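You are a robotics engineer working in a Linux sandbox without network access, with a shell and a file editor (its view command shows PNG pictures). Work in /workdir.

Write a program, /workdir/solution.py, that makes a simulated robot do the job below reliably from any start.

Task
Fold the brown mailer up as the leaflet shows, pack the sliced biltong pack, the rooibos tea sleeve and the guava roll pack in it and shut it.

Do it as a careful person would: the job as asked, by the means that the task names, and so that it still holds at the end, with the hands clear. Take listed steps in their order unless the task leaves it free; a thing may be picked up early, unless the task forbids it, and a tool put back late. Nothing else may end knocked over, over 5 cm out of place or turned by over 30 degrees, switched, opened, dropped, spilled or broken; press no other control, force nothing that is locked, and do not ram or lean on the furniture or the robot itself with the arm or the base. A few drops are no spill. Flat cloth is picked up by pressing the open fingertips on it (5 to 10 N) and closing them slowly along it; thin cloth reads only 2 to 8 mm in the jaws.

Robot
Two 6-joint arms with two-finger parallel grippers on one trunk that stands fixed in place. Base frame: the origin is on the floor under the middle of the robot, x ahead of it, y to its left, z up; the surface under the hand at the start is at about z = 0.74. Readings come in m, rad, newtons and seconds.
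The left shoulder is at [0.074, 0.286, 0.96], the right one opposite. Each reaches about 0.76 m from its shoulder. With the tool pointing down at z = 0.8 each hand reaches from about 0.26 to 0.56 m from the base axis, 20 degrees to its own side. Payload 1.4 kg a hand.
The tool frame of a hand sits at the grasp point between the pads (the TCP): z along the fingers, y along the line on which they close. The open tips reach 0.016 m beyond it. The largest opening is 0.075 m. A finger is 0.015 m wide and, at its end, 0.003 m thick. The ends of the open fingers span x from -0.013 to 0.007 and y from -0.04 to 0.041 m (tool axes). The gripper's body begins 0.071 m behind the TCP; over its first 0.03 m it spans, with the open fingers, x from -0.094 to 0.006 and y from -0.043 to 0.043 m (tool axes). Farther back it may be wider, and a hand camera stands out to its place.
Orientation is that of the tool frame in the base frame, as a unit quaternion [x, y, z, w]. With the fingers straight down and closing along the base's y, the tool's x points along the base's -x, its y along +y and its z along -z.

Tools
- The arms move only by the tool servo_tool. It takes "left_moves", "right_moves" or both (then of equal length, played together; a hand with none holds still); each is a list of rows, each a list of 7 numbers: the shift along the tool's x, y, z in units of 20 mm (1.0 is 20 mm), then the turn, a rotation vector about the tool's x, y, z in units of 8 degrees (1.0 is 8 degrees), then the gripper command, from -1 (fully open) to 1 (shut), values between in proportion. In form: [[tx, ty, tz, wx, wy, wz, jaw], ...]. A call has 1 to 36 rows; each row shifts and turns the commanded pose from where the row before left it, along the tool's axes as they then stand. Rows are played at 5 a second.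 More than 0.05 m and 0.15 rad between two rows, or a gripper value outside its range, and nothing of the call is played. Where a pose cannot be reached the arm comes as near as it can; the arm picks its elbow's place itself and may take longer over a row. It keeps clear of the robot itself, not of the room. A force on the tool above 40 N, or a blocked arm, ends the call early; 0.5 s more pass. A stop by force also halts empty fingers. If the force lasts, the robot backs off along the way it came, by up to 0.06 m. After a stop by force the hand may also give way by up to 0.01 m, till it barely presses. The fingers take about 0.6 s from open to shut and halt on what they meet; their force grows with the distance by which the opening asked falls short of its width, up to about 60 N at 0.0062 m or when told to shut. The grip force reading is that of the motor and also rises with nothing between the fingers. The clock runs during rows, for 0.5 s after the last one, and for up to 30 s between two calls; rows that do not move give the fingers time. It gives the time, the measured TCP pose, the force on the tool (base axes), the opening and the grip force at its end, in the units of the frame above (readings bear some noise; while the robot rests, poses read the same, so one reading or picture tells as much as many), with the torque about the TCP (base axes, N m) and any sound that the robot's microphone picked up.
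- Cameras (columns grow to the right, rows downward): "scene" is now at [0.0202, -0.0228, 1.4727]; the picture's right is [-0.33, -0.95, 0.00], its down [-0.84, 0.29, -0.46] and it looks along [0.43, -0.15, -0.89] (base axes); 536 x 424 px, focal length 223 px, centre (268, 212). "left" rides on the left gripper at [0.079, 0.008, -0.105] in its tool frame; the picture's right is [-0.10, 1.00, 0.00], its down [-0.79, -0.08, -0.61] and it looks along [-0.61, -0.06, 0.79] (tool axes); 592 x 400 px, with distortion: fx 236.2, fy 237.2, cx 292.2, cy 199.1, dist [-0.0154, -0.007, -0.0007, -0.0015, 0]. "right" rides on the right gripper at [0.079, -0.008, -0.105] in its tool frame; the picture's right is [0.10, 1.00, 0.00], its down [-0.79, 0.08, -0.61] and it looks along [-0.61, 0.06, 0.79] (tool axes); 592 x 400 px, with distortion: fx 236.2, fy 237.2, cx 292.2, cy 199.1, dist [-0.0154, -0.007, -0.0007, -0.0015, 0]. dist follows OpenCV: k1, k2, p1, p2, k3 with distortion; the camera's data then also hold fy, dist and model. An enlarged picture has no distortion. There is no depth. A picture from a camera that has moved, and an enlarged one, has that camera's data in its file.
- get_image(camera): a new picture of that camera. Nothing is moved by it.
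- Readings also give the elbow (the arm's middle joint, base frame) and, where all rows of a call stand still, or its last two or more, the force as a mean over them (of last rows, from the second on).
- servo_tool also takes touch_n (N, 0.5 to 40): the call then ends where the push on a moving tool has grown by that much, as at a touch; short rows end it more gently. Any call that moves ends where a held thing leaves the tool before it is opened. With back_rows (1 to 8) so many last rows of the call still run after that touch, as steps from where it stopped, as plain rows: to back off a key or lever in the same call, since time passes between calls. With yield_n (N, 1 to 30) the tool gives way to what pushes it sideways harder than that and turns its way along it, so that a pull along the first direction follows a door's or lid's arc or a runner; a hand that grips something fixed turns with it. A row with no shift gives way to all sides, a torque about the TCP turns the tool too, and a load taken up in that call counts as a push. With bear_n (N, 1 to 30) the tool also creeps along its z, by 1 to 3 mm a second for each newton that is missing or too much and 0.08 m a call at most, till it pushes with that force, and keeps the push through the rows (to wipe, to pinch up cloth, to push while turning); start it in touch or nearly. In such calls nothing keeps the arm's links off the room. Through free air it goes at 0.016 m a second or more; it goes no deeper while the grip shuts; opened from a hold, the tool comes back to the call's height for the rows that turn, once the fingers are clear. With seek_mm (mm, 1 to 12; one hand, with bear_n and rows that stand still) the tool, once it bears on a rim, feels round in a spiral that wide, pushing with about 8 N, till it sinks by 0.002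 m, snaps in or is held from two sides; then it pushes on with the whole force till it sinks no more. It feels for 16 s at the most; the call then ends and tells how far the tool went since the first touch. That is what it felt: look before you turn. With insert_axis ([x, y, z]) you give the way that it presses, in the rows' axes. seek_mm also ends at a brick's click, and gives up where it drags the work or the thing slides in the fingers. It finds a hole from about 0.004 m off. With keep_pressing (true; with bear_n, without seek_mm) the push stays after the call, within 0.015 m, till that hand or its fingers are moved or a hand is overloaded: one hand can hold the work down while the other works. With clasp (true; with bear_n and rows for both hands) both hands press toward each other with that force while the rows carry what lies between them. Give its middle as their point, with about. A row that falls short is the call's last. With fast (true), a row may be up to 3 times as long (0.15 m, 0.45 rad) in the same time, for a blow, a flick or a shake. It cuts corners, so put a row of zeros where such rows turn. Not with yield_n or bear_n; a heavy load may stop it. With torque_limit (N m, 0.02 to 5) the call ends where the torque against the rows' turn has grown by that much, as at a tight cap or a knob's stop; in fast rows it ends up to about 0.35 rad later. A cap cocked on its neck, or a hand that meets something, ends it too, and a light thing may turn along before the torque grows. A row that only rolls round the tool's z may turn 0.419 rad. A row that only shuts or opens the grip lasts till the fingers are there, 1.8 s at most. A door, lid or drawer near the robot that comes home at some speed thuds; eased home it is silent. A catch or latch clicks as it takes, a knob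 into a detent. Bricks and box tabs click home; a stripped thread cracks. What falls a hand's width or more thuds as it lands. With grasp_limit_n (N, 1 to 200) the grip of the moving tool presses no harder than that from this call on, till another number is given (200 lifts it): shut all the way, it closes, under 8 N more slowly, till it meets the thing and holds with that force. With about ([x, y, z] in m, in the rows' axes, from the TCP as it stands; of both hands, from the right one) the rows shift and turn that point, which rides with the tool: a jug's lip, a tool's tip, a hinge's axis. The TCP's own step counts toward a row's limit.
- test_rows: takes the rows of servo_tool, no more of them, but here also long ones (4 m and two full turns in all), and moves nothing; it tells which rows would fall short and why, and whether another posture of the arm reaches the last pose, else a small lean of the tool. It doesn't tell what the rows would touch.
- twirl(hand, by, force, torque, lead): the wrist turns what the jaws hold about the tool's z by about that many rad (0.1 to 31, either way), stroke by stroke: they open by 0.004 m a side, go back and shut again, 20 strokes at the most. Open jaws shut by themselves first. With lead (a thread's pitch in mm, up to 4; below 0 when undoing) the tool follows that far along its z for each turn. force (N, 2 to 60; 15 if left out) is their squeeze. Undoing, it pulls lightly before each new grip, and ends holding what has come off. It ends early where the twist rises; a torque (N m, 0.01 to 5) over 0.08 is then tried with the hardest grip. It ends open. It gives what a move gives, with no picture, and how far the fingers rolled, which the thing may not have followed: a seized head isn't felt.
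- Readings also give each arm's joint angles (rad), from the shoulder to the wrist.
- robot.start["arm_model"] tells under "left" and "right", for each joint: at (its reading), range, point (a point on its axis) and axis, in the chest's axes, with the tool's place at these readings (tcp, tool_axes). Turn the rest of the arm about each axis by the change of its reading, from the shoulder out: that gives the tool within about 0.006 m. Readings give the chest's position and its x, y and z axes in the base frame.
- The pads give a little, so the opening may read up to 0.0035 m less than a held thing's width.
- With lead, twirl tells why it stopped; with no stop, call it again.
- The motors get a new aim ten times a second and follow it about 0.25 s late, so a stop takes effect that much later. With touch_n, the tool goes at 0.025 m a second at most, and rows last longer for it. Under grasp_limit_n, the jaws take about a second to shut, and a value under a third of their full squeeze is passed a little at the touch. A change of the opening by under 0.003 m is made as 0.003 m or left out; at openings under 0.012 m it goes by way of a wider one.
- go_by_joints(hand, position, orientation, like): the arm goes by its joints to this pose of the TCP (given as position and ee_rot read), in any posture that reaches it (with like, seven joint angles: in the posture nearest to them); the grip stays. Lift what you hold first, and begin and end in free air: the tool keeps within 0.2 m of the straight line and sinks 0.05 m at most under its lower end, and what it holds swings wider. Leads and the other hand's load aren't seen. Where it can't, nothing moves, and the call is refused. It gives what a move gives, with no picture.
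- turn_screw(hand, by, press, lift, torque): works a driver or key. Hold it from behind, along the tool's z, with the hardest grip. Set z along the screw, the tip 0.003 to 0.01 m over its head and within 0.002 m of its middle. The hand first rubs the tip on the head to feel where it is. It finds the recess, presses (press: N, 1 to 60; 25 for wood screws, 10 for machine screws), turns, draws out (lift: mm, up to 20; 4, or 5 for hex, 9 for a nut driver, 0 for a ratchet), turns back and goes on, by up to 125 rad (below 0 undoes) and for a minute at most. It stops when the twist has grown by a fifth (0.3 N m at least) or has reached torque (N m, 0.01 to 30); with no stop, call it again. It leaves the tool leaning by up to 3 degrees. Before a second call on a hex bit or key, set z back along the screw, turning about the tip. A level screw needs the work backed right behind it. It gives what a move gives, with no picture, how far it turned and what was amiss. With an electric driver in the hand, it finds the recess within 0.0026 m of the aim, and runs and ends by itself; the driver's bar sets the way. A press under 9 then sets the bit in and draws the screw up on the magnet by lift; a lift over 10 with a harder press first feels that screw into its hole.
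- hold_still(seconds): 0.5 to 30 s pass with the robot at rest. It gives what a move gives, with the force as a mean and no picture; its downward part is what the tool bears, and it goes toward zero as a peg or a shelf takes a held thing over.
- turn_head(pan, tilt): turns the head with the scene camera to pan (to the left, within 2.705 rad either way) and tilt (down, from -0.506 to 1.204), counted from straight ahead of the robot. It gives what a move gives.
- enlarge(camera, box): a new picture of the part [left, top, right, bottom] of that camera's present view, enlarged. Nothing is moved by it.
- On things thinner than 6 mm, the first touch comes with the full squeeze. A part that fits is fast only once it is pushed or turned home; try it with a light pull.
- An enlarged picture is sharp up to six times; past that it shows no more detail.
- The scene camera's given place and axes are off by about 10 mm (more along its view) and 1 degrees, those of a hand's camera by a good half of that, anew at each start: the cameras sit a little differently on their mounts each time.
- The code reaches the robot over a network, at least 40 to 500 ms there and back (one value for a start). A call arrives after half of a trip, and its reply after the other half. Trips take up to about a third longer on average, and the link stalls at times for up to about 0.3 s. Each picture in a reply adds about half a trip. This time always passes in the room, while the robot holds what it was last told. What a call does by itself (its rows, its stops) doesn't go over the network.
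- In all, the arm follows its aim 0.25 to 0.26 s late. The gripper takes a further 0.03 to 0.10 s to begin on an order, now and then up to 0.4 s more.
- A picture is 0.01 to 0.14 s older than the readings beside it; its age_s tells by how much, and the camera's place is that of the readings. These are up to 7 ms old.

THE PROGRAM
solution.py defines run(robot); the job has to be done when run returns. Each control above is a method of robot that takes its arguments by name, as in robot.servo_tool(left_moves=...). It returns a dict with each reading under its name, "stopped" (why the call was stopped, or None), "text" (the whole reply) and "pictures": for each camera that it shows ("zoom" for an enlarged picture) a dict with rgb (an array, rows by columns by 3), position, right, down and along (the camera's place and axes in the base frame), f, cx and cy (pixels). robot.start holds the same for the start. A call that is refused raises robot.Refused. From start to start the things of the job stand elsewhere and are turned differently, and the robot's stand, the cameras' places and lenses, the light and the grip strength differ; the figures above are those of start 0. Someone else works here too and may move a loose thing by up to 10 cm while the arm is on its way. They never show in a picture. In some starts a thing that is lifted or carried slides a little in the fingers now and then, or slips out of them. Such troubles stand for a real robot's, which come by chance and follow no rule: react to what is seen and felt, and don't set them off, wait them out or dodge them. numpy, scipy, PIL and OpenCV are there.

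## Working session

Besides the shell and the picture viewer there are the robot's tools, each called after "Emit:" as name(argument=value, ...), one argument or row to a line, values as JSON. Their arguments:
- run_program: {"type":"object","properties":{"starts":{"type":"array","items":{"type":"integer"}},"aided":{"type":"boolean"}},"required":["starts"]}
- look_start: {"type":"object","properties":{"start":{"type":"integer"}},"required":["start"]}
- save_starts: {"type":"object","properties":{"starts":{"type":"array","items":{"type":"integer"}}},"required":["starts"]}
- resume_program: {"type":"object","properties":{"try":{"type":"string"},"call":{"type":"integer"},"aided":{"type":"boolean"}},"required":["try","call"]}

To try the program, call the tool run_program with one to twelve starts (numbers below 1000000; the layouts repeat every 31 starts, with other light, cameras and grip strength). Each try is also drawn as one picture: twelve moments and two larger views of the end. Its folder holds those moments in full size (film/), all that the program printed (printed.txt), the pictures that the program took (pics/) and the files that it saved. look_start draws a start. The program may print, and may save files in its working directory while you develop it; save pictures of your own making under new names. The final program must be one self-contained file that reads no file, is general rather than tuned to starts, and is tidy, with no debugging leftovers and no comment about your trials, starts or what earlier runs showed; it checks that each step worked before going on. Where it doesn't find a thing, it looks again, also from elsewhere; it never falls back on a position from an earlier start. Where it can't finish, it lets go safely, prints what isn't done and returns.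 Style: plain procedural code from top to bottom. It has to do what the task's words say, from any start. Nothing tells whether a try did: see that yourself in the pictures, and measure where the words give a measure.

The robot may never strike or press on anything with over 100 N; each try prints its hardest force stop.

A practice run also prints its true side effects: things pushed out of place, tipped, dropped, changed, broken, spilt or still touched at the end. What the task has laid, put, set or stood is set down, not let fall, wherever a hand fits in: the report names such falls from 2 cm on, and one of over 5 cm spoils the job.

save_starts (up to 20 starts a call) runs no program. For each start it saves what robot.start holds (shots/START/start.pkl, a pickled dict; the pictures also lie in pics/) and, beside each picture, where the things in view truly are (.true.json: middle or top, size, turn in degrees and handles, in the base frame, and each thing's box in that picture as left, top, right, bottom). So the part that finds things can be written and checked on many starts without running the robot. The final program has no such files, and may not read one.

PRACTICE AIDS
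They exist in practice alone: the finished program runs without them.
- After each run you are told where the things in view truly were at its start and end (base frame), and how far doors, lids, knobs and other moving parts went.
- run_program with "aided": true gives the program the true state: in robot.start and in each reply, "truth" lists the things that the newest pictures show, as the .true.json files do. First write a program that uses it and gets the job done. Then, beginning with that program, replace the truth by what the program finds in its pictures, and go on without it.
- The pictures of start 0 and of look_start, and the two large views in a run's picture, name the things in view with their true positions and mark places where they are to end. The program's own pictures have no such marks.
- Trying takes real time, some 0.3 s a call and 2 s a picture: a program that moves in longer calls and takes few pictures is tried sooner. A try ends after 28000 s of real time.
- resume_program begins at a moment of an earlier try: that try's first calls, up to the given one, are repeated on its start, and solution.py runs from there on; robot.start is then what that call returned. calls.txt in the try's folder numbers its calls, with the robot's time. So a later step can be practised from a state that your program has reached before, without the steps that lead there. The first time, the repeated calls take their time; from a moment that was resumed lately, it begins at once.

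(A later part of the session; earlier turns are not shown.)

```bash
cd /workdir && cat src/a_base.py src/b_motion.py
```

```text
"""Fold the brown mailer, pack three things into it and shut it.

Lengths are in mm and angles in degrees.  The room's frame is the robot's base
frame with z = 0 on the table.  The box's frame lies under the middle of its
floor: X to its right, Y toward its lid, Z up.
"""
import re

import cv2
import numpy as np
from scipy.ndimage import map_coordinates
from scipy.spatial import cKDTree
from scipy.spatial.transform import Rotation

HANDS = ('left', 'right')
SIDE = {'left': -1, 'right': 1}
OTHER = {'left': 'right', 'right': 'left'}
TABLE_HEIGHT = 740.0
job = {}


class GiveUp(Exception):
    """A step could not be done."""


# ---------------------------------------------------------------- geometry

def vec(*values):
    return np.array(values, float)


def unit(v):
    return np.asarray(v, float) / np.linalg.norm(v)


def sin(angle):
    return np.sin(np.radians(angle))


def cos(angle):
    return np.cos(np.radians(angle))


def wrap(angle, period=360.0):
    return (angle + period / 2) % period - period / 2


def turn(x, y, z):
    """Rotation matrix of a rotation vector."""
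    return cv2.Rodrigues(np.radians(vec(x, y, z)))[0]


def turn_of(matrix):
    """Rotation vector of a rotation matrix."""
    return Rotation.from_matrix(matrix).as_rotvec(degrees=True)


def pose(point=(0, 0, 0), axes=np.eye(3)):
    result = np.eye(4)
    result[:3, :3], result[:3, 3] = axes, point
    return result


def apply(frame, points):
    return np.asarray(points, float) @ frame[:3, :3].T + frame[:3, 3]


def nudged(frame, change):
    """A frame shifted and turned about its own origin, both in the room's axes."""
    return pose(frame[:3, 3] + change[:3], turn(*change[3:]) @ frame[:3, :3])


def change_of(old, new):
    return np.r_[new[:3, 3] - old[:3, 3], turn_of(new[:3, :3] @ old[:3, :3].T)]


def room_point(point):
    """A point of the base frame, in metres, as a point of the room's frame."""
    return vec(*point) * 1000 - vec(0, 0, TABLE_HEIGHT)


# ---------------------------------------------------------------- the arms

FLIP = np.diag([-1.0, 1.0, -1.0])
WRIST_TO_TCP = vec(44, 0, 166.3)
UPPER_ARM, FOREARM, FOREARM_BEND, WRIST = 264.0, 252.24, 13.761, 74.0
JOINT_LOW = vec(-147, -87, 32, -87.9, -87.9, -117.9)
JOINT_HIGH = vec(147, 117, 175, 87.9, 87.9, 117.9)


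def shoulder(hand):
    return vec(60, -300 * SIDE[hand], 220)


def forward(hand, q):
    """Pose of the TCP at these joint angles."""
    forearm = q[1] + q[2] - 90
    wrist = forearm + q[3]
    out = 20 + UPPER_ARM * sin(q[1]) + FOREARM * cos(forearm - FOREARM_BEND) + WRIST * cos(wrist)
    up = UPPER_ARM * cos(q[1]) - FOREARM * sin(forearm - FOREARM_BEND) - WRIST * sin(wrist)
    swing = turn(0, 0, q[0])
    axes = swing @ turn(0, wrist - 90, 0) @ turn(q[4], 0, 0) @ turn(0, 0, q[5]) @ FLIP
    return pose(shoulder(hand) + swing @ vec(out, 0, up) + axes @ WRIST_TO_TCP, axes)


def inverse(hand, frame):
    """Joint angles for a pose of the TCP, and the room left to the nearest limit."""
    centre = apply(frame, -WRIST_TO_TCP) - shoulder(hand)
    swing = np.degrees(np.arctan2(centre[1], centre[0]))
    m = turn(0, 0, -swing) @ frame[:3, :3] @ FLIP
    wrist = np.degrees(np.arctan2(m[0, 2], m[2, 2])) + 90
    out = np.hypot(*centre[:2]) - 20 - WRIST * cos(wrist)
    up = centre[2] + WRIST * sin(wrist)
    slack = UPPER_ARM + FOREARM - 4 - np.hypot(out, up)
    span = np.clip(np.hypot(out, up), 30, UPPER_ARM + FOREARM - 4)
    upper = np.degrees(np.arctan2(out, up) - np.arccos(
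        (span ** 2 + UPPER_ARM ** 2 - FOREARM ** 2) / (2 * span * UPPER_ARM)))
    bend = np.degrees(np.arccos((span ** 2 - UPPER_ARM ** 2 - FOREARM ** 2) / (2 * UPPER_ARM * FOREARM)))
    forearm = upper + bend - 90 + FOREARM_BEND
    q = vec(swing, upper, forearm - upper + 90, wrap(wrist - forearm),
            np.degrees(np.arcsin(np.clip(-m[1, 2], -1, 1))), np.degrees(np.arctan2(m[1, 0], m[1, 1])))
    return q, min((q - JOINT_LOW).min(), (JOINT_HIGH - q).min(), slack / 2)


def jacobian(hand, q):
    """Shift (mm) and turn (degrees) of the TCP for one degree of each joint."""
    here = forward(hand, q)
    return np.array([change_of(here, forward(hand, q + 0.01 * e)) * 100 for e in np.eye(6)]).T


# ---------------------------------------------------------------- the blank

THICK = 2.8


def mirrored(half):
    return half + [(-x, y) for x, y in half[::-1]]


def blank_panels():
    """Each panel's parent, a point of its crease, the crease's axis and its outline on the flat blank."""
    panels = {
        'floor': (None, None, None, mirrored([(103.2, -61.5), (103.2, 61.5)])),
        'front': ('floor', (0, -61.5), (-1, 0), mirrored(
            [(0, -122.5), (5, -123.5), (9.5, -128), (11, -133), (100.4, -133), (100.4, -61.5)])),
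        'back': ('floor', (0, 61.5), (1, 0), mirrored([(100.4, 61.5), (100.4, 134.4)])),
        'lid': ('back', (0, 134.4), (1, 0), mirrored([(92, 134.4), (92, 253.7)])),
        'flap': ('lid', (0, 253.7), (1, 0), mirrored(
            [(87, 253.7), (87, 300), (85.5, 308), (81, 314.5), (74.5, 319), (67, 320.4)]))}
    ear = [(100, 65), (154, 65), (157, 68), (157, 116.5), (132.5, 129.5), (100, 132)]
    for hand, s in SIDE.items():
        for name, parent, crease, outline in (
                ('outer', 'floor', 103.2, [(103.2, -62.7), (176.3, -62.7), (176.3, 62.7), (103.2, 62.7)]),
                ('top', hand + ' outer', 176.3, [(176.3, -58.5), (183.2, -58.5), (183.2, 58.5), (176.3, 58.5)]),
                ('inner', hand + ' top', 183.2, [(183.2, -58.5), (253.6, -55.5), (253.6, 55.5), (183.2, 58.5)]),
                ('front ear', 'front', 100, [(x, -y) for x, y in ear]),
                ('back ear', 'back', 100, ear),
                ('wing', 'lid', 92, [(92, 137.5), (103, 139.5), (117, 145.5), (131, 155.5), (144, 169.5),
                                     (155.6, 187.5), (155.6, 224), (92, 246)])):
            panels[f'{hand} {name}'] = (parent, (s * crease, 0), (0, -s), [(s * x, y) for x, y in outline])
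    return panels


PANELS = blank_panels()
CREASES = list(PANELS)[1:]
BOX_KEYS = ['x', 'y', 'yaw'] + CREASES
SLOTS = [[(s * 94.3, t * 19.5), (s * 99, t * 19.5), (s * 99, t * 45), (s * 94.3, t * 45)]
         for s in (-1, 1) for t in (-1, 1)]


def box_frame(box):
    return pose((box['x'], box['y'], 0), turn(0, 0, box['yaw']))


def panel_frames(box):
    """For each panel, the frame that carries points of the flat blank's middle plane into the room."""
    frames = {'floor': box_frame(box) @ pose((0, 0, THICK / 2))}
    for name in CREASES:
        parent, point, axis, _ = PANELS[name]
        point, axes = vec(*point, 0), turn(*vec(*axis, 0) * box[name])
        frames[name] = frames[parent] @ pose(point - axes @ point, axes)
    return frames


def outlines(box):
    """The corners of each panel in the room."""
    return [apply(frame, [(x, y, 0) for x, y in PANELS[name][3]]) for name, frame in panel_frames(box).items()]


# ---------------------------------------------------------------- what is believed
# One Kalman filter holds the arms' and cameras' errors, the box's place and its creases' angles.
# An arm has six joint offsets, a shift, its camera's shift and turn, and a gain for sag.

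PART = {'left': slice(0, 16), 'right': slice(16, 32), 'scene': slice(32, 38), 'box': slice(38, 57)}
MIDDLE_POSTURE = vec(0, 35, 105, 30, 0, 0)


def first_belief():
    arm = [2.5] * 6 + [12] * 3 + [5] * 3 + [0.6] * 3 + [0.4]
    job['mean'] = np.zeros(57)
    job['mean'][[15, 31]] = -0.6
    job['spread'] = np.diag(vec(*arm, *arm, 8, 8, 12, 1, 1, 1, 300, 300, 180, *[0.05] * 16) ** 2)


def the_box():
    return dict(zip(BOX_KEYS, job['mean'][PART['box']]))


def expect(changes, doubt):
    """Set what is believed of the box after it was handled, and how doubtful that is."""
    for key, value in changes.items():
        i = PART['box'].start + BOX_KEYS.index(key)
        job['mean'][i] = value
        job['spread'][i, :] = job['spread'][:, i] = 0
        job['spread'][i, i] = doubt ** 2


def may_have_slid(shift, angle):
    i = PART['box'].start
    job['spread'][i:i + 3, i:i + 3] += np.diag(vec(shift, shift, angle) ** 2)


def arm_errors(hand, mean=None):
    """An arm's joint offsets, joint gains and shift."""
    errors = (job['mean'] if mean is None else mean)[PART[hand]]
    middle = MIDDLE_POSTURE + vec(40 * SIDE[hand], 0, 0, 0, 0, 0)
    gains = vec(1, 1, 1, 1, 1, 0) * np.radians(errors[15])
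    shift = errors[6:9] + (forward(hand, middle) - forward(hand, middle + errors[:6]))[:3, 3]
    return errors[:6] - gains * middle, 1 + gains, shift


def true_pose(hand, q, mean=None):
    """Where the TCP truly is when the joints read q."""
    offsets, gains, shift = arm_errors(hand, mean)
    return pose(shift) @ forward(hand, q * gains + offsets)


def joints_for(hand, frame):
    """The joint readings at which the TCP truly has this pose, and the room left to the nearest limit."""
    offsets, gains, shift = arm_errors(hand)
    q, room = inverse(hand, pose(-shift) @ frame)
    q = (q - offsets) / gains
    return q, min(room, (q - JOINT_LOW).min(), (JOINT_HIGH - q).min())


# ---------------------------------------------------------------- moving

STIFFNESS = vec(80, 80, 80, 13, 10, 10)
FRICTION = vec(0.15, 0.65, 0.45, 0.35, 0.35, 0.3)
NO_PUSH = np.zeros(6)


def call(name, **arguments):
    reply = getattr(job['robot'], name)(**arguments)
    if 'left_position' in reply:
        job['reply'] = reply
    return reply


def read_pose(hand):
    reply = job['reply']
    return pose(room_point(reply[hand + '_position']), Rotation.from_quat(reply[hand + '_ee_rot']).as_matrix())


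def read_joints(hand):
    return inverse(hand, read_pose(hand))[0]


def read_width(hand):
    return job['reply'][hand + '_width'] * 1000


def hand_pose(hand):
    return true_pose(hand, read_joints(hand))


def take_over(hand, frame=None):
    """Go on from where the arm now is, or from a pose that it is about to be sent to."""
    frame = read_pose(hand) if frame is None else frame
    q = inverse(hand, frame)[0]
    width = job[hand]['width'] if hand in job else read_width(hand)
    job[hand] = {'sent': frame, 'q': q, 'aim': q, 'drag': np.zeros(6), 'width': width, 'push': NO_PUSH}


def send_outright(hand):
    """Give an arm its pose as a whole: rows count from the robot's own aim, which a stop leaves unknown."""
    frame = job[hand]['sent']
    try:
        stopped = call('go_by_joints', hand=hand, position=((frame[:3, 3] + (0, 0, TABLE_HEIGHT)) / 1000).tolist(),
                       orientation=Rotation.from_matrix(frame[:3, :3]).as_quat().tolist(),
                       like=job['reply'][hand + '_joint angles'])['stopped']
    except job['robot'].Refused as refusal:
        D('  refused', refusal)
        stopped = True
    if stopped:
        D('  outright stopped', stopped)
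        take_over(hand)
    else:
        job['astray'].discard(hand)


def stretches(hand, way, by_joints):
    """The stretches of a way, each as (start, end) with a pose or joint angles, an opening and a push."""
    arm = job[hand]
    places = [(arm['q'] if by_joints else true_pose(hand, arm['q']), arm['width'], arm['push'])]
    for frame, width, push in way:
        places.append((joints_for(hand, frame)[0] if by_joints else frame, width, push))
    return list(zip(places, places[1:]))


def between(hand, start, end, part):
    """Joint readings, opening and push part way along a stretch."""
    if start[0].ndim == 1:
        q = start[0] + (end[0] - start[0]) * part
    else:
        q = joints_for(hand, nudged(start[0], change_of(start[0], end[0]) * part))[0]
    q = np.clip(q, JOINT_LOW + 1, JOINT_HIGH - 1)
    return q, start[1] + (end[1] - start[1]) * part, start[2] + (end[2] - start[2]) * part


def rows_needed(hand, start, end, speed):
    frames = [forward(hand, between(hand, start, end, part)[0]) for part in (0, 0.25, 0.5, 0.75, 1)]
    changes = np.array([change_of(a, b) for a, b in zip(frames, frames[1:])])
    length = max(np.linalg.norm(changes[:, :3], axis=1).sum() + 2 * np.linalg.norm(end[2] - start[2]),
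                 2.5 * np.linalg.norm(changes[:, 3:], axis=1).sum())
    touching = end[2].any() and not start[2].any()
    return max(1, int(np.ceil(length * 5 / (min(speed, 40) if touching else speed))))


def next_state(hand, arm, q, width, push):
    """The pose to send so that the soft, sticky joints come to q and push with that force (N) and moment (N m)."""
    aim = q.copy()
    if push.any():
        slopes = jacobian(hand, q)
        aim += np.degrees((np.degrees(slopes[:3].T @ push[:3] / 1000) + slopes[3:].T @ push[3:]) / STIFFNESS)
    drag = np.clip(arm['drag'] + (aim - arm['aim']) / 0.1, -1, 1)
    sent = forward(hand, np.clip(aim + FRICTION * drag, JOINT_LOW, JOINT_HIGH))
    return {'sent': sent, 'q': q, 'aim': aim, 'drag': drag, 'width': width, 'push': push}


def move(ways, speed=100, by_joints=False, again=True, **options):
    """Take each hand through its list of (pose, opening, push), all hands in step, at about speed mm/s.

    Tells whether they got through; after a stop by force the rest is tried once more, slowly.
    """
    for hand in sorted(job['astray']):
        send_outright(hand)
    count = max(map(len, ways.values()))
    ways = {hand: way + way[-1:] * (count - len(way)) for hand, way in ways.items()}
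    parts = {hand: stretches(hand, way, by_joints) for hand, way in ways.items()}
    states, heading_for = [{hand: job[hand] for hand in ways}], [0]
    for i in range(count):
        n = max(rows_needed(hand, *parts[hand][i], speed) for hand in ways)
        for k in range(n):
            last = states[-1]
            state = {hand: next_state(hand, last[hand], *between(hand, *parts[hand][i], (k + 1) / n)) for hand in ways}
            changes = {hand: change_of(last[hand]['sent'], state[hand]['sent']) for hand in ways}
            size = max(max(np.linalg.norm(c[:3]) / 48, np.linalg.norm(c[3:]) / 8.3) for c in changes.values())
            pieces = max(1, int(np.ceil(size / (3 if speed > 110 else 1))))
            states += [{hand: {**state[hand], 'sent': nudged(last[hand]['sent'], changes[hand] * (j + 1) / pieces)}
                        for hand in ways} for j in range(pieces)]
            heading_for += [i] * pieces
    for first in range(0, len(states) - 1, 36):
        if not play(states[first:first + 37], {**options, 'fast': True} if speed > 110 else options):
            row = re.search(r'in row (\d+)', job['reply']['stopped'] or '')
            if not (row and again):
                return False
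            rest = heading_for[min(first + int(row.group(1)), len(states) - 1)]
            return move({hand: way[rest:] for hand, way in ways.items()}, min(speed / 2, 60), by_joints, False, **options)
    return True


def play(states, options):
    """Send the rows that lead through these states of the arms; tells whether all of them were played."""
    rows = {hand + '_moves': [] for hand in states[0]}
    for old, new in zip(states, states[1:]):
        for hand in new:
            change, back = change_of(old[hand]['sent'], new[hand]['sent']), old[hand]['sent'][:3, :3].T
            jaw = np.clip(1 - 2 * new[hand]['width'] / 75, -1, 1)
            rows[hand + '_moves'].append(np.r_[back @ change[:3] / 20, back @ change[3:] / 8, jaw].tolist())
    reply = call('servo_tool', **rows, **options)
    job['clicks'] += reply['text'].count('click')
    job.update(states[-1])
    if reply['stopped']:
        job['astray'] = set(HANDS)
        for hand in states[0]:
            take_over(hand)
        return False
    shortfalls = re.findall(r'(left|right) hand out of reach\D*(\d+).*?short by ([\d.]+) m', reply['text'])
    for hand, row, short in shortfalls:
        old, new = states[int(row) - 1], states[int(row)]
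        change = change_of(old[hand]['sent'], new[hand]['sent'])
        part = max(0, 1 - 1000 * float(short) / max(np.linalg.norm(change[:3]), 1))
        job.update({other: new[other] for other in new if other not in [entry[0] for entry in shortfalls]})
        job[hand] = {**new[hand], 'sent': nudged(old[hand]['sent'], change * part)}
        job['astray'].add(hand)
    return not shortfalls


def aim(point, lean, camera, width=0.0, finger=0, push=(0, 0, 0), frame=np.eye(4)):
    """A waypoint that puts the fingertips at a point of some frame.

    The fingers lean from straight down by the vector lean (degrees, toward x and y), and the camera's side
    of the hand faces the bearing camera.  With finger 1 or -1, the point is for that finger's pad.
    """
    axes = turn(lean[1], -lean[0], 0) @ turn(0, 0, camera + 180) @ FLIP
    tool = pose(point, axes) @ pose((0, -finger * width / 2, -16))
    return frame @ tool, float(width), np.r_[frame[:3, :3] @ vec(*push), 0, 0, 0]
```

```bash
cd /workdir && cat src/c_vision.py src/cc_find.py
```

```text
# ---------------------------------------------------------------- seeing

def camera_axes(picture):
    u, _, v = np.linalg.svd(np.c_[picture['right'], picture['down'], picture['along']])
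    return u @ v


def mount(hand):
    """The pose that a hand's camera is said to have in the tool's frame."""
    s = -SIDE[hand]
    axes = camera_axes({'right': (-0.099 * s, 0.995, 0.0), 'down': (-0.785, -0.078 * s, -0.614),
                        'along': (-0.611, -0.061 * s, 0.789)})
    return pose((79, 8 * s, -105), axes)


def camera_pose(view, mean):
    if view['source'] == 'scene':
        return nudged(view['given'], mean[PART['scene']])
    hand = view['source']
    return true_pose(hand, view['q'], mean) @ nudged(mount(hand), mean[PART[hand]][9:15])


def make_view(source, picture):
    """A picture without distortion, with its colour maps and what is needed to place its camera."""
    rgb = np.ascontiguousarray(picture['rgb'])
    lens = np.array([[picture['f'], 0, picture['cx'] - 0.5],
                     [0, picture.get('fy', picture['f']), picture['cy'] - 0.5], [0, 0, 1]])
    if 'dist' in picture:
        rgb = cv2.undistort(rgb, lens, np.array(picture['dist'], float))
    smooth = cv2.GaussianBlur(rgb.astype(np.float32), (0, 0), 0.8)
    log = np.log(smooth + 6)
    view = {'source': source, 'rgb': rgb, 'lens': lens, 'light': smooth.mean(2),
            'warm': log[..., 0] - log[..., 2], 'green': 2 * log[..., 1] - log[..., 0] - log[..., 2],
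            'red over blue': smooth[..., 0] - smooth[..., 2],
            'given': pose(room_point(picture['position']), camera_axes(picture))}
    if source != 'scene':
        view['q'] = read_joints(source)
    add_colours(view)
    view['edges'] = card_edges(view)
    return view


def photo(source):
    return make_view(source, call('get_image', camera=source)['pictures'][source])


def close_up(points):
    """An enlarged picture of the part of the scene that holds these points."""
    scene = job['scene']
    size = vec(*scene['light'].shape[::-1])
    pixels = project(scene, scene['given'], np.array(points, float))[0]
    half = size / 2 * np.clip((np.ptp(pixels, axis=0) / size).max(), 0.2, 0.99)
    middle = np.clip((pixels.min(0) + pixels.max(0)) / 2, half, size - half)
    box = np.r_[middle - half, middle + half].round().astype(int).tolist()
    return make_view('scene', call('enlarge', camera='scene', box=box)['pictures']['zoom'])


def project(view, camera, points):
    local = (points - camera[:3, 3]) @ camera[:3, :3] @ view['lens'].T
    return local[..., :2] / np.maximum(local[..., 2:], 1), local[..., 2]


def sample(image, pixels):
    values = map_coordinates(image, pixels.reshape(-1, 2).T[::-1], order=1, mode='nearest')
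    return values.reshape(pixels.shape[:-1])


def seen(view, colour, points):
    """How much the view shows of a colour at points of the room; not a number where it doesn't look."""
    pixels, depths = project(view, camera_pose(view, job['mean']), points)
    inside = (depths > 20) & (pixels > 4).all(-1) & (pixels < vec(*view['light'].shape[::-1]) - 5).all(-1)
    return np.where(inside, sample(view[colour], pixels), np.nan)


def ramp(values, zero, one):
    return np.clip((values - zero) / (one - zero), 0, 1)


def add_colours(view):
    """Maps from 0 to 1 of the colours that tell the things apart, judged against the blue table."""
    maps = np.array([view['warm'], view['green'], view['light'], view['red over blue']])
    table = (view['warm'] < -0.15) & (view['light'] > 35)
    usual = np.median(maps[:, table], axis=1) if table.sum() > 500 else (-0.42, 0.09, 110, -45)
    warm, green, light = maps[0] - usual[0], maps[1] - usual[1], maps[2] / usual[2]
    view['blue'] = ramp(maps[0] / usual[0], 0.3, 0.6) * ramp(maps[3] / usual[3], 0.22, 0.42)
    view['card'] = ramp(warm, 0.45, 0.55) * ramp(green, -0.13, -0.05) * ramp(light, 0.4, 0.6)
    view['red'] = ramp(warm - green, 1.5, 1.8)
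    view['pink'] = ramp(warm, 0.45, 0.6) * ramp(green, -0.07, -0.17) * (1 - view['red'])
    view['black'] = ramp(light, 0.75, 0.5) * (1 - view['blue']) * (1 - view['red'])
    view['reddish'] = np.maximum(view['red'], view['pink'])


def card_edges(view):
    """Pixels where brown card borders on the blue table, and the outward normal at each."""
    warm, green, light = view['warm'], view['green'], view['light']
    du, dv = (cv2.Sobel(view['red over blue'], cv2.CV_32F, *order) / 8 for order in ((1, 0), (0, 1)))
    slope = np.hypot(du, dv)
    v, u = (index + 3 for index in np.nonzero(((slope > 3) & (warm > -0.25))[3:-3, 3:-3]))
    if not len(u):
        return np.zeros((0, 2)), np.zeros((0, 2))
    pixels = np.c_[u, v].astype(float)
    normals = -np.c_[du[v, u], dv[v, u]] / slope[v, u][:, None]
    before, here, after = sample(slope, pixels - normals), slope[v, u], sample(slope, pixels + normals)
    keep = (here >= before) & (here > after)
    pixels += normals * np.clip((before - after) / (2 * np.minimum(before - 2 * here + after, -1e-3)),
                                -0.5, 0.5)[:, None]
    for distance in (2.5, 4.5):
        inside = pixels - distance * normals
        keep &= (sample(warm, inside) > 0.12) & (sample(green, inside) > -0.04) & (sample(light, inside) > 30)
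    keep &= np.min([sample(warm, pixels + distance * normals) for distance in (2, 3.5, 5, 7)], 0) < -0.12
    return pixels[keep], normals[keep]


def rim_of(outlines, step=2.5):
    """Points along closed outlines, and the direction at each."""
    points, directions = [], []
    for outline in outlines:
        for a, b in zip(outline, outline[1:] + outline[:1]):
            a, b = vec(*a, 0), vec(*b, 0)
            n = int(round(np.linalg.norm(b - a) / step))
            points += [a + (b - a) * (k + 0.5) / n for k in range(n)]
            directions += [unit(b - a) for _ in range(n)]
    return np.array(points), np.array(directions)


RIMS = {name: rim_of([panel[3]] + (SLOTS if name == 'floor' else [])) for name, panel in PANELS.items()}


def paint(mask, view, camera, corners, value):
    """Fill the picture of a flat shape, cut off where it passes behind the camera."""
    depths = (corners - camera[:3, 3]) @ camera[:3, 2] - 10
    kept = []
    for a, b, near, far in zip(corners, np.roll(corners, -1, 0), depths, np.roll(depths, -1)):
        if near > 0:
            kept.append(a)
        if near * far < 0:
            kept.append(a + (b - a) * near / (near - far))
    if len(kept) > 2:
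        pixels = project(view, camera, np.array(kept))[0]
        cv2.fillPoly(mask, [np.round(pixels * 16).astype(np.int32)], value, shift=4)


def silhouette(view, camera, box):
    """Points of the box's outline in a view: their panels, places, pixels and outward normals."""
    mask = np.zeros(view['light'].shape, np.uint8)
    panels, points, ahead = [], [], []
    for index, (name, frame) in enumerate(panel_frames(box).items()):
        face = THICK / 2 * np.sign((camera[:3, 3] - frame[:3, 3]) @ frame[:3, 2])
        for outline, value in [(PANELS[name][3], 1)] + [(slot, 0) for slot in SLOTS if name == 'floor']:
            paint(mask, view, camera, apply(frame, [(x, y, face) for x, y in outline]), value)
        rim, directions = RIMS[name]
        panels.append(np.full(len(rim), index))
        points.append(apply(frame, rim + (0, 0, face)))
        ahead.append(apply(frame, rim + directions + (0, 0, face)))
    panels, points = np.concatenate(panels), np.vstack(points)
    pixels, depths = project(view, camera, points)
    along = project(view, camera, np.vstack(ahead))[0] - pixels
    normals = np.c_[along[:, 1], -along[:, 0]] / (np.linalg.norm(along, axis=1)[:, None] + 1e-9)
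    one, other = (sample(mask.astype(np.float32), pixels + s * 1.8 * normals) for s in (1, -1))
    normals[one > other] *= -1
    keep = (abs(one - other) > 0.5) & (depths > 20) & (pixels > -40).all(1) & (pixels < vec(*mask.shape[::-1]) + 40).all(1)
    return panels[keep], points[keep], pixels[keep], normals[keep]


def carried_by():
    """Which creases each panel turns with."""
    table = np.zeros((len(PANELS), len(CREASES)))
    for row, name in enumerate(PANELS):
        while name != 'floor':
            table[row, CREASES.index(name)] = 1
            name = PANELS[name][0]
    return table


CARRIED_BY = carried_by()


def pixel_slopes(view, camera, box, panels, points, normals):
    """How far outline points move along their normals for a unit change of the camera and of the box."""
    here = project(view, camera, points)[0]
    pull = np.array([((project(view, camera, points + 0.01 * e)[0] - here) * normals).sum(1) * 100
                     for e in np.eye(3)]).T
    frames = panel_frames(box)
    columns = [-pull, -np.radians(np.cross(points - camera[:3, 3], pull)), pull[:, :2],
               np.radians(np.cross(points - frames['floor'][:3, 3], pull))[:, 2]]
    for index, name in enumerate(CREASES):
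        _, point, axis, _ = PANELS[name]
        lever = np.cross(points - apply(frames[name], (*point, 0)), pull)
        columns.append(np.radians(lever @ frames[name][:3, :3] @ vec(*axis, 0)) * CARRIED_BY[panels, index])
    return np.column_stack(columns)


def changed(camera, box, change):
    return nudged(camera, change[:6]), {key: box[key] + value for key, value in zip(BOX_KEYS, change[6:])}


def match_outline(view, camera, box, spread, change, scale):
    """Refine a change of camera and box till the box's outline lies on the picture's edges."""
    edges, edge_normals = view['edges']
    prior = np.linalg.inv(spread)
    weight, hits = prior, 0
    for scale in np.maximum(scale * 0.72 ** np.arange(int(np.log(scale) / 0.33) + 4), 1):
        state = changed(camera, box, change)
        panels, points, pixels, normals = silhouette(view, *state)
        if min(len(pixels), len(edges)) < 10:
            break
        distances, nearest = cKDTree(np.c_[pixels, normals * (2 * scale + 4)]).query(
            np.c_[edges, edge_normals * (2 * scale + 4)])
        close = distances < 3 * scale + 4
        nearest = nearest[close]
        misses = ((pixels[nearest] - edges[close]) * normals[nearest]).sum(1)
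        slopes = pixel_slopes(view, *state, panels[nearest], points[nearest], normals[nearest])
        trust = 1 / (1 + (misses / scale) ** 2) ** 2 / (3 * scale) ** 2
        weight = slopes.T @ (slopes * trust[:, None]) + prior
        change = change - np.linalg.solve(weight, slopes.T @ (trust * misses) + prior @ change)
        hits = int((abs(misses) < 1.5).sum())
    return change, np.linalg.inv(weight), hits


def best_guess(view, camera, box, spread):
    """Of many likely changes of camera and box, the one whose outline lies nearest to the picture's edges."""
    edges, edge_normals = view['edges']
    panels, points, pixels, normals = (part[::2] for part in silhouette(view, camera, box))
    if min(len(pixels), len(edges)) < 10:
        return np.zeros(len(spread)), 1
    height, width = view['light'].shape
    nearness = np.empty((8, height + 2, width + 2), np.float32)
    for k in range(8):
        free = np.ones((height, width), np.uint8)
        u, v = np.round(edges[edge_normals @ vec(cos(45 * k), sin(45 * k)) > 0.8]).astype(int).T
        free[v, u] = 0
        nearness[k] = np.pad(np.exp(-np.minimum(cv2.distanceTransform(free, cv2.DIST_L2, 3), 50) ** 2 / 72), 1)
    sectors = np.round(np.degrees(np.arctan2(normals[:, 1], normals[:, 0])) / 45).astype(int) % 8
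    draws = np.random.default_rng(0).normal(size=(4000, len(spread))) * np.linspace(0, 1.5, 4000)[:, None] ** 0.3
    tries = draws @ np.linalg.cholesky(spread).T
    du, dv = (tries @ pixel_slopes(view, camera, box, panels, points, np.tile(e, (len(points), 1))).T
              for e in np.eye(2))
    u = np.clip(np.round(pixels[:, 0] + du), -1, width).astype(int) + 1
    v = np.clip(np.round(pixels[:, 1] + dv), -1, height).astype(int) + 1
    scores = nearness[sectors, v, u].sum(1)
    return tries[scores.argmax()], float(np.clip(np.median(np.hypot(du, dv)), 3, 12))


def observe(view, least=0.4):
    """Update the belief from a view of the box; tells whether the box's outline was found in it."""
    mean, spread = job['mean'], job['spread']
    camera, box = camera_pose(view, mean), the_box()
    link = np.zeros((25, len(mean)))
    link[6:, PART['box']] = np.eye(19)
    for i in range(len(mean))[PART[view['source']]]:
        link[:6, i] = change_of(camera, camera_pose(view, mean + 0.01 * np.eye(len(mean))[i])) * 100
    jitter = 0.1 if view['source'] == 'scene' else 1.0
    doubt = link @ spread @ link.T + np.diag(np.r_[jitter * vec(0.8, 0.8, 0.8, 0.25, 0.25, 0.25), [0.01] * 19] ** 2)
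    guess, scale = best_guess(view, camera, box, doubt)
    change, after, hits = max((match_outline(view, camera, box, doubt, start, scale) for start in (0 * guess, guess)),
                              key=lambda result: result[2] - result[0] @ np.linalg.solve(doubt, result[0]))
    view['fit'] = changed(camera, box, change) + (hits, change, np.sqrt(np.diag(doubt)))
    if hits < max(40, least * len(view['edges'][0])):
        return False
    gain = spread @ link.T @ np.linalg.inv(doubt)
    job['mean'] = mean + gain @ change
    job['spread'] = spread - gain @ (doubt - after) @ gain.T
    return True


# ---------------------------------------------------------------- finding things

PACKS = {'sliced biltong pack': (140, 56, 17), 'rooibos tea sleeve': (125, 54, 18), 'guava roll pack': (115, 44, 17)}
OWN_COLOUR = dict(zip(PACKS, ('black', 'reddish', 'reddish')))
CELL = 6
GRID = np.stack(np.meshgrid(np.arange(60, 960, CELL), np.arange(-810, 810, CELL), [0], indexing='ij'), -1)[:, :, 0]


def from_above(view, colour, height=0):
    return np.nan_to_num(seen(view, colour, GRID + vec(0, 0, height))).astype(np.float32)


def spot_frame(spot):
    return pose((spot[0], spot[1], 0), turn(0, 0, spot[2]))


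def find_box(view, box, yaws):
    """Search a view for a box of this shape, turned in any of these ways; gives its place, or None."""
    fit = from_above(view, 'card') - from_above(view, 'blue')
    eye = camera_pose(view, job['mean'])[:3, 3]
    best = (0,)
    for yaw in yaws:
        shape = np.zeros((141, 141), np.uint8)
        for corners in outlines({**box, 'yaw': yaw}):
            shadow = eye + (corners - eye) * eye[2] / (eye[2] - corners[:, 2:]) - (box['x'], box['y'], 0)
            cv2.fillPoly(shape, [np.round((shadow[:, 1::-1] / CELL + 70) * 16).astype(np.int32)], 1, shift=4)
        ring = cv2.dilate(shape, np.ones((9, 9))) - shape
        scores = cv2.filter2D(fit, -1, (shape / shape.sum() - ring / ring.sum()) / 2, borderType=cv2.BORDER_CONSTANT)
        best = max(best, (scores.max(), *GRID.reshape(-1, 3)[scores.argmax(), :2], yaw))
    D('   find_box', best)
    return dict(zip(('x', 'y', 'yaw'), best[1:])) if best[0] > 0.3 else None


def coverage(view, box):
    """The areas of card and of bare table (mm2) that a view shows within a box's outline."""
    camera = camera_pose(view, job['mean'])
    mask, table = np.zeros((2, *view['light'].shape), np.uint8)
    for corners in outlines(box):
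        paint(mask, view, camera, corners, 1)
    paint(table, view, camera, np.array([vec(x, y, 0) for x, y in [(150, -650), (740, -650), (740, 650), (150, 650)]]), 1)
    pixel = (np.linalg.norm(camera[:3, 3] - box_frame(box)[:3, 3]) / view['lens'][0, 0]) ** 2
    return vec(*[(view[colour] * mask * table).sum() * pixel for colour in ('card', 'blue')])


def side_scores(view, name, spots, reach):
    """For each spot (x, y, yaw) and each side of a pack there, how well that side parts its colour from the ground."""
    length, width, height = PACKS[name]
    steps = np.linspace(-0.4, 0.4, 5)
    rim = np.r_[steps * length + 0.5j * width, steps * 1j * width + length / 2]
    normals = np.repeat([1j, 1, -1j, -1], 5)
    heading = np.exp(1j * np.radians(spots[:, 2:]))
    rim, normals = spots[:, :1] + 1j * spots[:, 1:2] + np.r_[rim, -rim] * heading, normals * heading
    eye = camera_pose(view, job['mean'])[:2, 3] @ (1, 1j)
    heights = height * (((eye - rim) / normals).real < 0)
    scores = 0
    for offset in (0.5 * reach, reach):
        inner, outer = (np.stack([p.real, p.imag, heights], -1) for p in (rim - offset * normals, rim + offset * normals))
        on_table = (1 - seen(view, 'blue', inner)) * seen(view, 'blue', outer)
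        on_card = seen(view, OWN_COLOUR[name], inner) * seen(view, 'card', outer)
        scores = scores + np.nan_to_num(on_table + 0.4 * on_card) / 2
    return scores.reshape(-1, 4, 5).mean(2)


def looks_like(name, share):
    """Whether these shares of colours on a pack's top are those of the named one."""
    biltong = (share['black'] > 0.15) & (share['card'] > 0.08) & (share['pink'] + share['red'] < 0.25)
    rooibos = (share['red'] > 0.25) & (share['pink'] + share['red'] > 0.5)
    guava = (share['pink'] > 0.6) & (share['red'] < 0.25)
    return (share['blue'] < 0.2) & dict(zip(PACKS, (biltong, rooibos, guava)))[name]


def find_pack(view, name):
    """Search a view for a pack lying on the table; gives how well it fits and its spot (x, y, yaw)."""
    length, width, height = PACKS[name]
    colours = ('blue', 'card', 'pink', 'red', 'black')
    likely = looks_like(name, {colour: cv2.blur(from_above(view, colour, height), (7, 7)) for colour in colours})
    likely &= (GRID[..., 0] < 730) & (abs(GRID[..., 1]) < 700)
    spots = np.array([(x, y, yaw) for x, y, _ in GRID[likely] for yaw in range(0, 180, 10)], float)
    if not len(spots):
        return 0, None
    spot = spots[side_scores(view, name, spots, 9).sum(1).argmax()]
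    around = np.stack(np.meshgrid(*[np.arange(-3, 4)] * 3), -1).reshape(-1, 3)
    for step, reach in ((2, 6), (1, 4), (0.6, 3)):
        scores = side_scores(view, name, spot + step * around, reach).mean(1)
        spot = spot + step * around[scores > scores.max() - 0.02].mean(0)
    top = apply(spot_frame(spot), [(x * length, y * width, height) for x in np.linspace(-0.4, 0.4, 17)
                                   for y in np.linspace(-0.4, 0.4, 9)])
    if not looks_like(name, {colour: np.nan_to_num(seen(view, colour, top)).mean() for colour in colours}):
        return 0, None
    return np.sort(side_scores(view, name, spot[None], 9)[0]) @ (0.25, 0.5, 0.25, 0), spot
```

```bash
cd /workdir && cat src/d_setup.py src/dd_aside.py
```

```text
# ---------------------------------------------------------------- getting ready

def own_side(hand, x, y, z, lean_x=0, lean_in=0, camera=180, width=0):
    """A waypoint in the room, given as for the left hand and mirrored for the right one."""
    s = -SIDE[hand]
    return aim((x, s * y, z), (lean_x, -s * lean_in), s * camera, width)


def eased(waypoint, back=0.0, up=0.0, width=None):
    """A waypoint without its push, drawn back along the fingers and raised."""
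    frame = pose((0, 0, up)) @ waypoint[0] @ pose((0, 0, -back))
    return frame, waypoint[1] if width is None else float(width), NO_PUSH


def here(hand):
    return true_pose(hand, job[hand]['q']), job[hand]['width'], NO_PUSH


def above(waypoint, height):
    return eased(waypoint, up=max(0, height - apply(waypoint[0], (0, 0, 16))[2]))


def go_to(targets, height=60):
    """Take hands up from where they are and across to points above their targets."""
    move({hand: [here(hand), above(here(hand), height), above(target, height)] for hand, target in targets.items()},
         250, by_joints=True)


def bear_on(hand, waypoint):
    """Push down at a waypoint till the hand rests on something; gives how much higher than expected that is."""
    rise = 0
    for _ in range(4):
        move({hand: [(pose((0, 0, rise)) @ waypoint[0],) + waypoint[1:]]}, 40)
        miss = (hand_pose(hand) - here(hand)[0])[2, 3]
        rise += miss
        if miss > -1.5:
            break
    return rise


def insist(step, failure, tries=4):
    """Repeat a step till it tells that it has worked."""
    if not any(step() for _ in range(tries)):
        raise GiveUp(failure)


def stand_back(hands=HANDS, posture=(330, 300, 170, 0, 15, 160), height=110):
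    go_to({hand: own_side(hand, *posture) for hand in hands}, height)


LOOKOUTS = ((260, 460, 210, 10, 0, 170), (330, 300, 170, 0, 0, 180),
            (380, 200, 200, 20, 0, 130), (330, 450, 150, 0, -15, 200))


def wake_up():
    """Send both arms to a known pose beside the work and turn the head to the table."""
    for hand in HANDS:
        take_over(hand, own_side(hand, 330, 330, 190)[0])
        send_outright(hand)
    call('turn_head', pan=0.0, tilt=1.1)


def locate_box(yaws):
    """Find the box anew in a picture of the whole scene; tells whether it was found."""
    job['scene'] = photo('scene')
    place = find_box(job['scene'], the_box(), yaws)
    if place:
        expect({'x': place['x'], 'y': place['y']}, 20)
        expect({'yaw': wrap(place['yaw'] + 90) - 90}, 4)
        observe(job['scene'])
    return bool(place)


def locate_blank():
    """Find the flat blank anew, if need be with the arms in other places."""
    for posture in LOOKOUTS:
        if locate_box(range(0, 360, 5)):
            return
        stand_back(posture=posture, height=130)
    raise GiveUp('the flat mailer was not found')


def look(*hands, instead=()):
    """Update the belief from a close-up of the scene and from these hands' cameras.

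    instead lists other angles that some creases may have; one of them is taken if it fits the pictures better.
    """
    for _ in range(3):
        shapes = [{**the_box(), **angles} for angles in ({}, *instead)]
        corners = np.vstack([corners for shape in shapes for corners in outlines(shape)])
        views = [close_up(np.r_[corners - (30, 30, 0), corners + (30, 30, 0)])] + [photo(hand) for hand in hands]
        scores = [sum(coverage(view, shape) @ (1, -1) for view in views) for shape in shapes]
        best = np.argmax(np.r_[scores[0] + 500, scores[1:]])
        card, bare = coverage(views[0], shapes[best])
        D('  look', [int((score - scores[0]) / 100) for score in scores[1:]], f'card {card / 100:.0f} bare {bare / (card + bare + 1):.3f}')
        if bare < 0.12 * (card + bare):
            if best:
                expect(instead[best - 1], 8)
            may_have_slid(4 + 100 * bare / (card + bare), 1.5 + 30 * bare / (card + bare))
            for view in views:
                observe(view)
            ERR()
            return
        locate_box(the_box()['yaw'] + np.arange(-45, 46, 5))
    raise GiveUp('the mailer does not look as it should')


def calibrate():
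    """Look at the flat blank from many postures to learn where the hands truly are; tells whether that has worked."""
    first_belief()
    locate_blank()
    fits = 0
    for posture in ((330, 140, 120, 0, 0, 180), (400, 120, 90, 0, 25, 90), (450, 130, 100, 25, 15, 130),
                    (330, 100, 70, 0, 45, 180), (430, 150, 90, -10, 10, 60), (390, 110, 60, 35, 15, 170)):
        move({hand: [own_side(hand, *posture)] for hand in HANDS}, 250, by_joints=True)
        fits += sum(observe(photo(hand)) for hand in HANDS)
    stand_back()
    card, bare = coverage(photo('scene'), the_box())
    D('  calibrated', fits, bare / (card + bare + 1)); ERR('cal')
    return fits > 7 and bare < 0.04 * (card + bare)


# ---------------------------------------------------------------- laying the blank square

WORK_PLACE = {'x': 400, 'y': 15, 'yaw': -90}
TURNING_POINT = vec(425, 20, 0)
BLANK_MIDDLE = vec(0, 40, 0)


def next_stroke(box):
    """The shift of the blank's middle, and the turn about it, that take it on toward the work place."""
    angle = wrap(WORK_PLACE['yaw'] - box['yaw'])
    goal = TURNING_POINT if abs(angle) > 45 else apply(box_frame(WORK_PLACE), BLANK_MIDDLE)
    shift = goal - apply(box_frame(box), BLANK_MIDDLE)
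    distance = np.linalg.norm(shift)
    most = np.interp(distance, (50, 100), (45, 12))
    return shift * min(1, 80 / max(distance, 1)), np.clip(angle, -most, most)


def pressing(hand, point, push=(0, 0, 0)):
    """Shut fingertips on a point of the room, leaning away from the shoulder as far as is needed to reach it."""
    out = (point - shoulder(hand))[:2]
    lean = np.interp(np.linalg.norm(out), (360, 440, 520, 600), (10, 18, 30, 42))
    return aim(point, lean * unit(out), 180 + 15 * SIDE[hand], push=push)


def drag_blank(shift, angle):
    """Slide the blank under two pressing hands; they go farther, as they slip on it."""
    middle = apply(box_frame(the_box()), BLANK_MIDDLE)
    shift, angle = 1.1 * shift + 7 * shift / max(np.linalg.norm(shift), 7), 1.4 * angle + np.clip(3 * angle, -9, 9)
    grasp = np.clip(vec(410, 0, 0) - middle - shift / 2, -35, 35) + vec(0, 0, THICK)
    ways = {}
    for hand in HANDS:
        spoke = grasp + turn(0, 0, -angle / 2) @ vec(0, -95 * SIDE[hand], 0)
        points = [middle + shift * part + turn(0, 0, angle * part) @ spoke for part in np.linspace(0, 1, 5)]
        pulls = [3 * unit(b - a + 1e-6) - vec(0, 0, 7) for a, b in zip(points, points[1:])]
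        first, last = pressing(hand, points[0]), pressing(hand, points[-1])
        ways[hand] = ([eased(first, up=8), pressing(hand, points[0], (0, 0, -7))]
                      + [pressing(hand, point, pull) for point, pull in zip(points, pulls[:1] + pulls)]
                      + [pressing(hand, points[-1], (0, 0, -7)), last, eased(last, up=25)])
    go_to({hand: way[0] for hand, way in ways.items()}, 50)
    move(ways, 70)


def lay_square():
    """Bring the flat blank to the work place, with its front wall toward the robot."""
    for stroke in range(20):
        shift, angle = next_stroke(the_box())
        if np.linalg.norm(shift) < 10 and abs(angle) < 3 + stroke / 6:
            return
        drag_blank(shift, angle)
        stand_back(height=50)
        locate_blank()
        T('dragged')
    raise GiveUp('the flat mailer could not be laid square')


# ---------------------------------------------------------------- clearing the work place

PITCH = 10


def survey(names):
    """Look over the table, with the arms in one place after another, till these packs are seen well."""
    best = {name: (0.35, None) for name in names}
    for posture in LOOKOUTS:
        stand_back(posture=posture, height=130)
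        for hand in HANDS:
            side = [(x, -SIDE[hand] * y, 0) for x in (170, 730) for y in (40, 680)]
            for view in (close_up(side), photo(hand)):
                for name in names:
                    best[name] = max(best[name], find_pack(view, name), key=lambda found: found[0])
        if all(score > 0.7 for score, _ in best.values()):
            break
    for name, (_, spot) in best.items():
        if spot is None:
            raise GiveUp(f'the {name} was not found')
        job['spots'][name] = spot
    D('survey', {n[:7]: (round(s, 2), p) for n, (s, p) in best.items()})


def nearer_hand(spot):
    return 'left' if spot[1] > 0 else 'right'


def look_down(name, pose_for):
    """Hover over a pack till the hand's camera sees it where it was thought to lie; gives the hand."""
    for _ in range(4):
        spot = job['spots'][name]
        hand = nearer_hand(spot)
        go_to({hand: eased(pose_for(hand, spot), 55, width=75)}, 60)
        score, found = find_pack(keep(photo(hand), 'pk'), name)
        D('  look_down', name[:7], round(score, 2), found, None if found is None else found - spot)
        if score < 0.35:
            survey([name])
            continue
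        job['spots'][name] = found
        if np.linalg.norm((found - spot)[:2]) < 20 and abs(wrap((found - spot)[2], 180)) < 15:
            return hand
    raise GiveUp(f'the {name} could not be seen from above')


def on_pack(frame, camera, height, width=0.0, down=0.0):
    """Fingers on either long side of a pack that lies along the camera's bearing, at the origin of a frame."""
    toward = vec(cos(camera), sin(camera), 0)
    return aim(10 * toward + vec(0, 0, height), -PITCH * toward, camera, width, push=(0, 0, -down), frame=frame)


def ease_of(hand, waypoint):
    """How far a pose, and the way down to it, keep from the joints' limits and from the robot's body."""
    rooms = [min(room, q[2] - 45) for q, room in (joints_for(hand, eased(waypoint, back)[0]) for back in (0, 55))]
    return min(*rooms, (apply(waypoint[0], (100, 0, -130))[0] - 170) / 3, (waypoint[0][0, 3] - 200) / 3)


def grasp_at(hand, spot, width=75, down=0.0):
    """The easier of the two ways to take a pack at a spot."""
    return max((on_pack(pose((*spot[:2], 0)), camera, 2, width, down) for camera in (spot[2], spot[2] + 180)),
               key=lambda waypoint: ease_of(hand, waypoint))


def pack_rim(name, spot):
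    length, width, _ = PACKS[name]
    return apply(spot_frame(spot), rim_of([mirrored([(length / 2, -width / 2), (length / 2, width / 2)])], 12)[0])


def gap_to_others(name, points):
    """How near points come to the other packs on the table."""
    gaps = [np.linalg.norm(np.maximum(abs(apply(np.linalg.inv(spot_frame(spot)), points)[..., :2])
                                      - vec(*PACKS[other][:2]) / 2, 0), axis=-1).min(-1)
            for other, spot in job['spots'].items() if other != name]
    return np.min(gaps + [np.full(points.shape[:-2], 1000)], axis=0)


def lies_well(name, spot, clear, margin=0):
    """Whether a pack at this spot is that far to the side of the work place, and easy to take."""
    rim, hand = pack_rim(name, spot), nearer_hand(spot)
    return (abs(rim[:, 1] - WORK_PLACE['y']).min() > clear + margin and abs(spot[1]) < 540 - margin
            and gap_to_others(name, rim) > 22 + margin and ease_of(hand, grasp_at(hand, spot)) > 10 + margin / 3)


def better_spot(name, clear):
    """The nearest spot at which a pack would lie well, if possible with a free way to it."""
    spot = job['spots'][name]
    rim = pack_rim(name, spot)

    def cost(shift):
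        gaps = gap_to_others(name, rim + np.linspace(0.1, 1, 10)[:, None, None] * shift)
        return np.linalg.norm(shift) * (1 + 4 * np.mean(gaps < 6))
    shifts = [vec(x, np.sign(spot[1]) * y, spot[2]) - spot for x in range(260, 540, 15) for y in range(200, 530, 15)]
    for shift in sorted(shifts, key=cost):
        if lies_well(name, spot + shift, clear, 18):
            return spot + shift
    raise GiveUp(f'there is no room for the {name}')


def on_top_of(hand, spot, camera, height=17, push=(0, 0, 0)):
    """Shut fingertips on the middle of a pack."""
    out = spot[:2] - shoulder(hand)[:2]
    lean = np.interp(np.linalg.norm(out), (250, 360, 440, 520, 600), (0, 10, 18, 30, 42))
    return aim((*spot[:2], height), lean * unit(out), camera, push=push)


def easy_bearing(hand, spots):
    """A bearing of the camera with which a hand can press on all these spots."""
    return max(range(60, 301, 15), key=lambda camera: np.mean(
        [min(ease_of(hand, on_top_of(hand, spot, camera)), 25) for spot in spots]) - abs(camera - 180) / 100)


def about_to_press(hand, spot):
    return on_top_of(hand, spot, easy_bearing(hand, [spot]))


def slide_pack(name, clear):
    """Press on a pack and slide it to a better spot."""
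    hand = look_down(name, about_to_press)
    start, end = job['spots'][name], better_spot(name, clear)
    way = unit(end - start)
    spots = np.linspace(start, end + 6 * way, 5)
    camera = easy_bearing(hand, spots)
    move({hand: [on_top_of(hand, start, camera, height) for height in (45, 26)]}, 70)
    height = 17 + bear_on(hand, on_top_of(hand, start, camera, push=(0, 0, -6)))
    D('  slide', name[:7], start, end, camera, round(height, 1))
    move({hand: [on_top_of(hand, spot, camera, height - 1, 3 * way - (0, 0, 6)) for spot in spots]
          + [on_top_of(hand, spots[-1], camera, height + up, (0, 0, -down)) for up, down in ((0, 5), (0, 0), (25, 0))]}, 70)
    job['spots'][name] = end
    look_down(name, about_to_press)


def put_aside(names, clear):
    """Slide packs till each lies that far to the side of the work place, and is easy to take."""
    for _ in range(4 * len(names)):
        amiss = [name for name in names if not lies_well(name, job['spots'][name], clear)]
        if not amiss:
            return
        slide_pack(max(amiss, key=lambda name: abs(job['spots'][name][1])), clear)
    raise GiveUp('the packs could not be moved out of the way')
```

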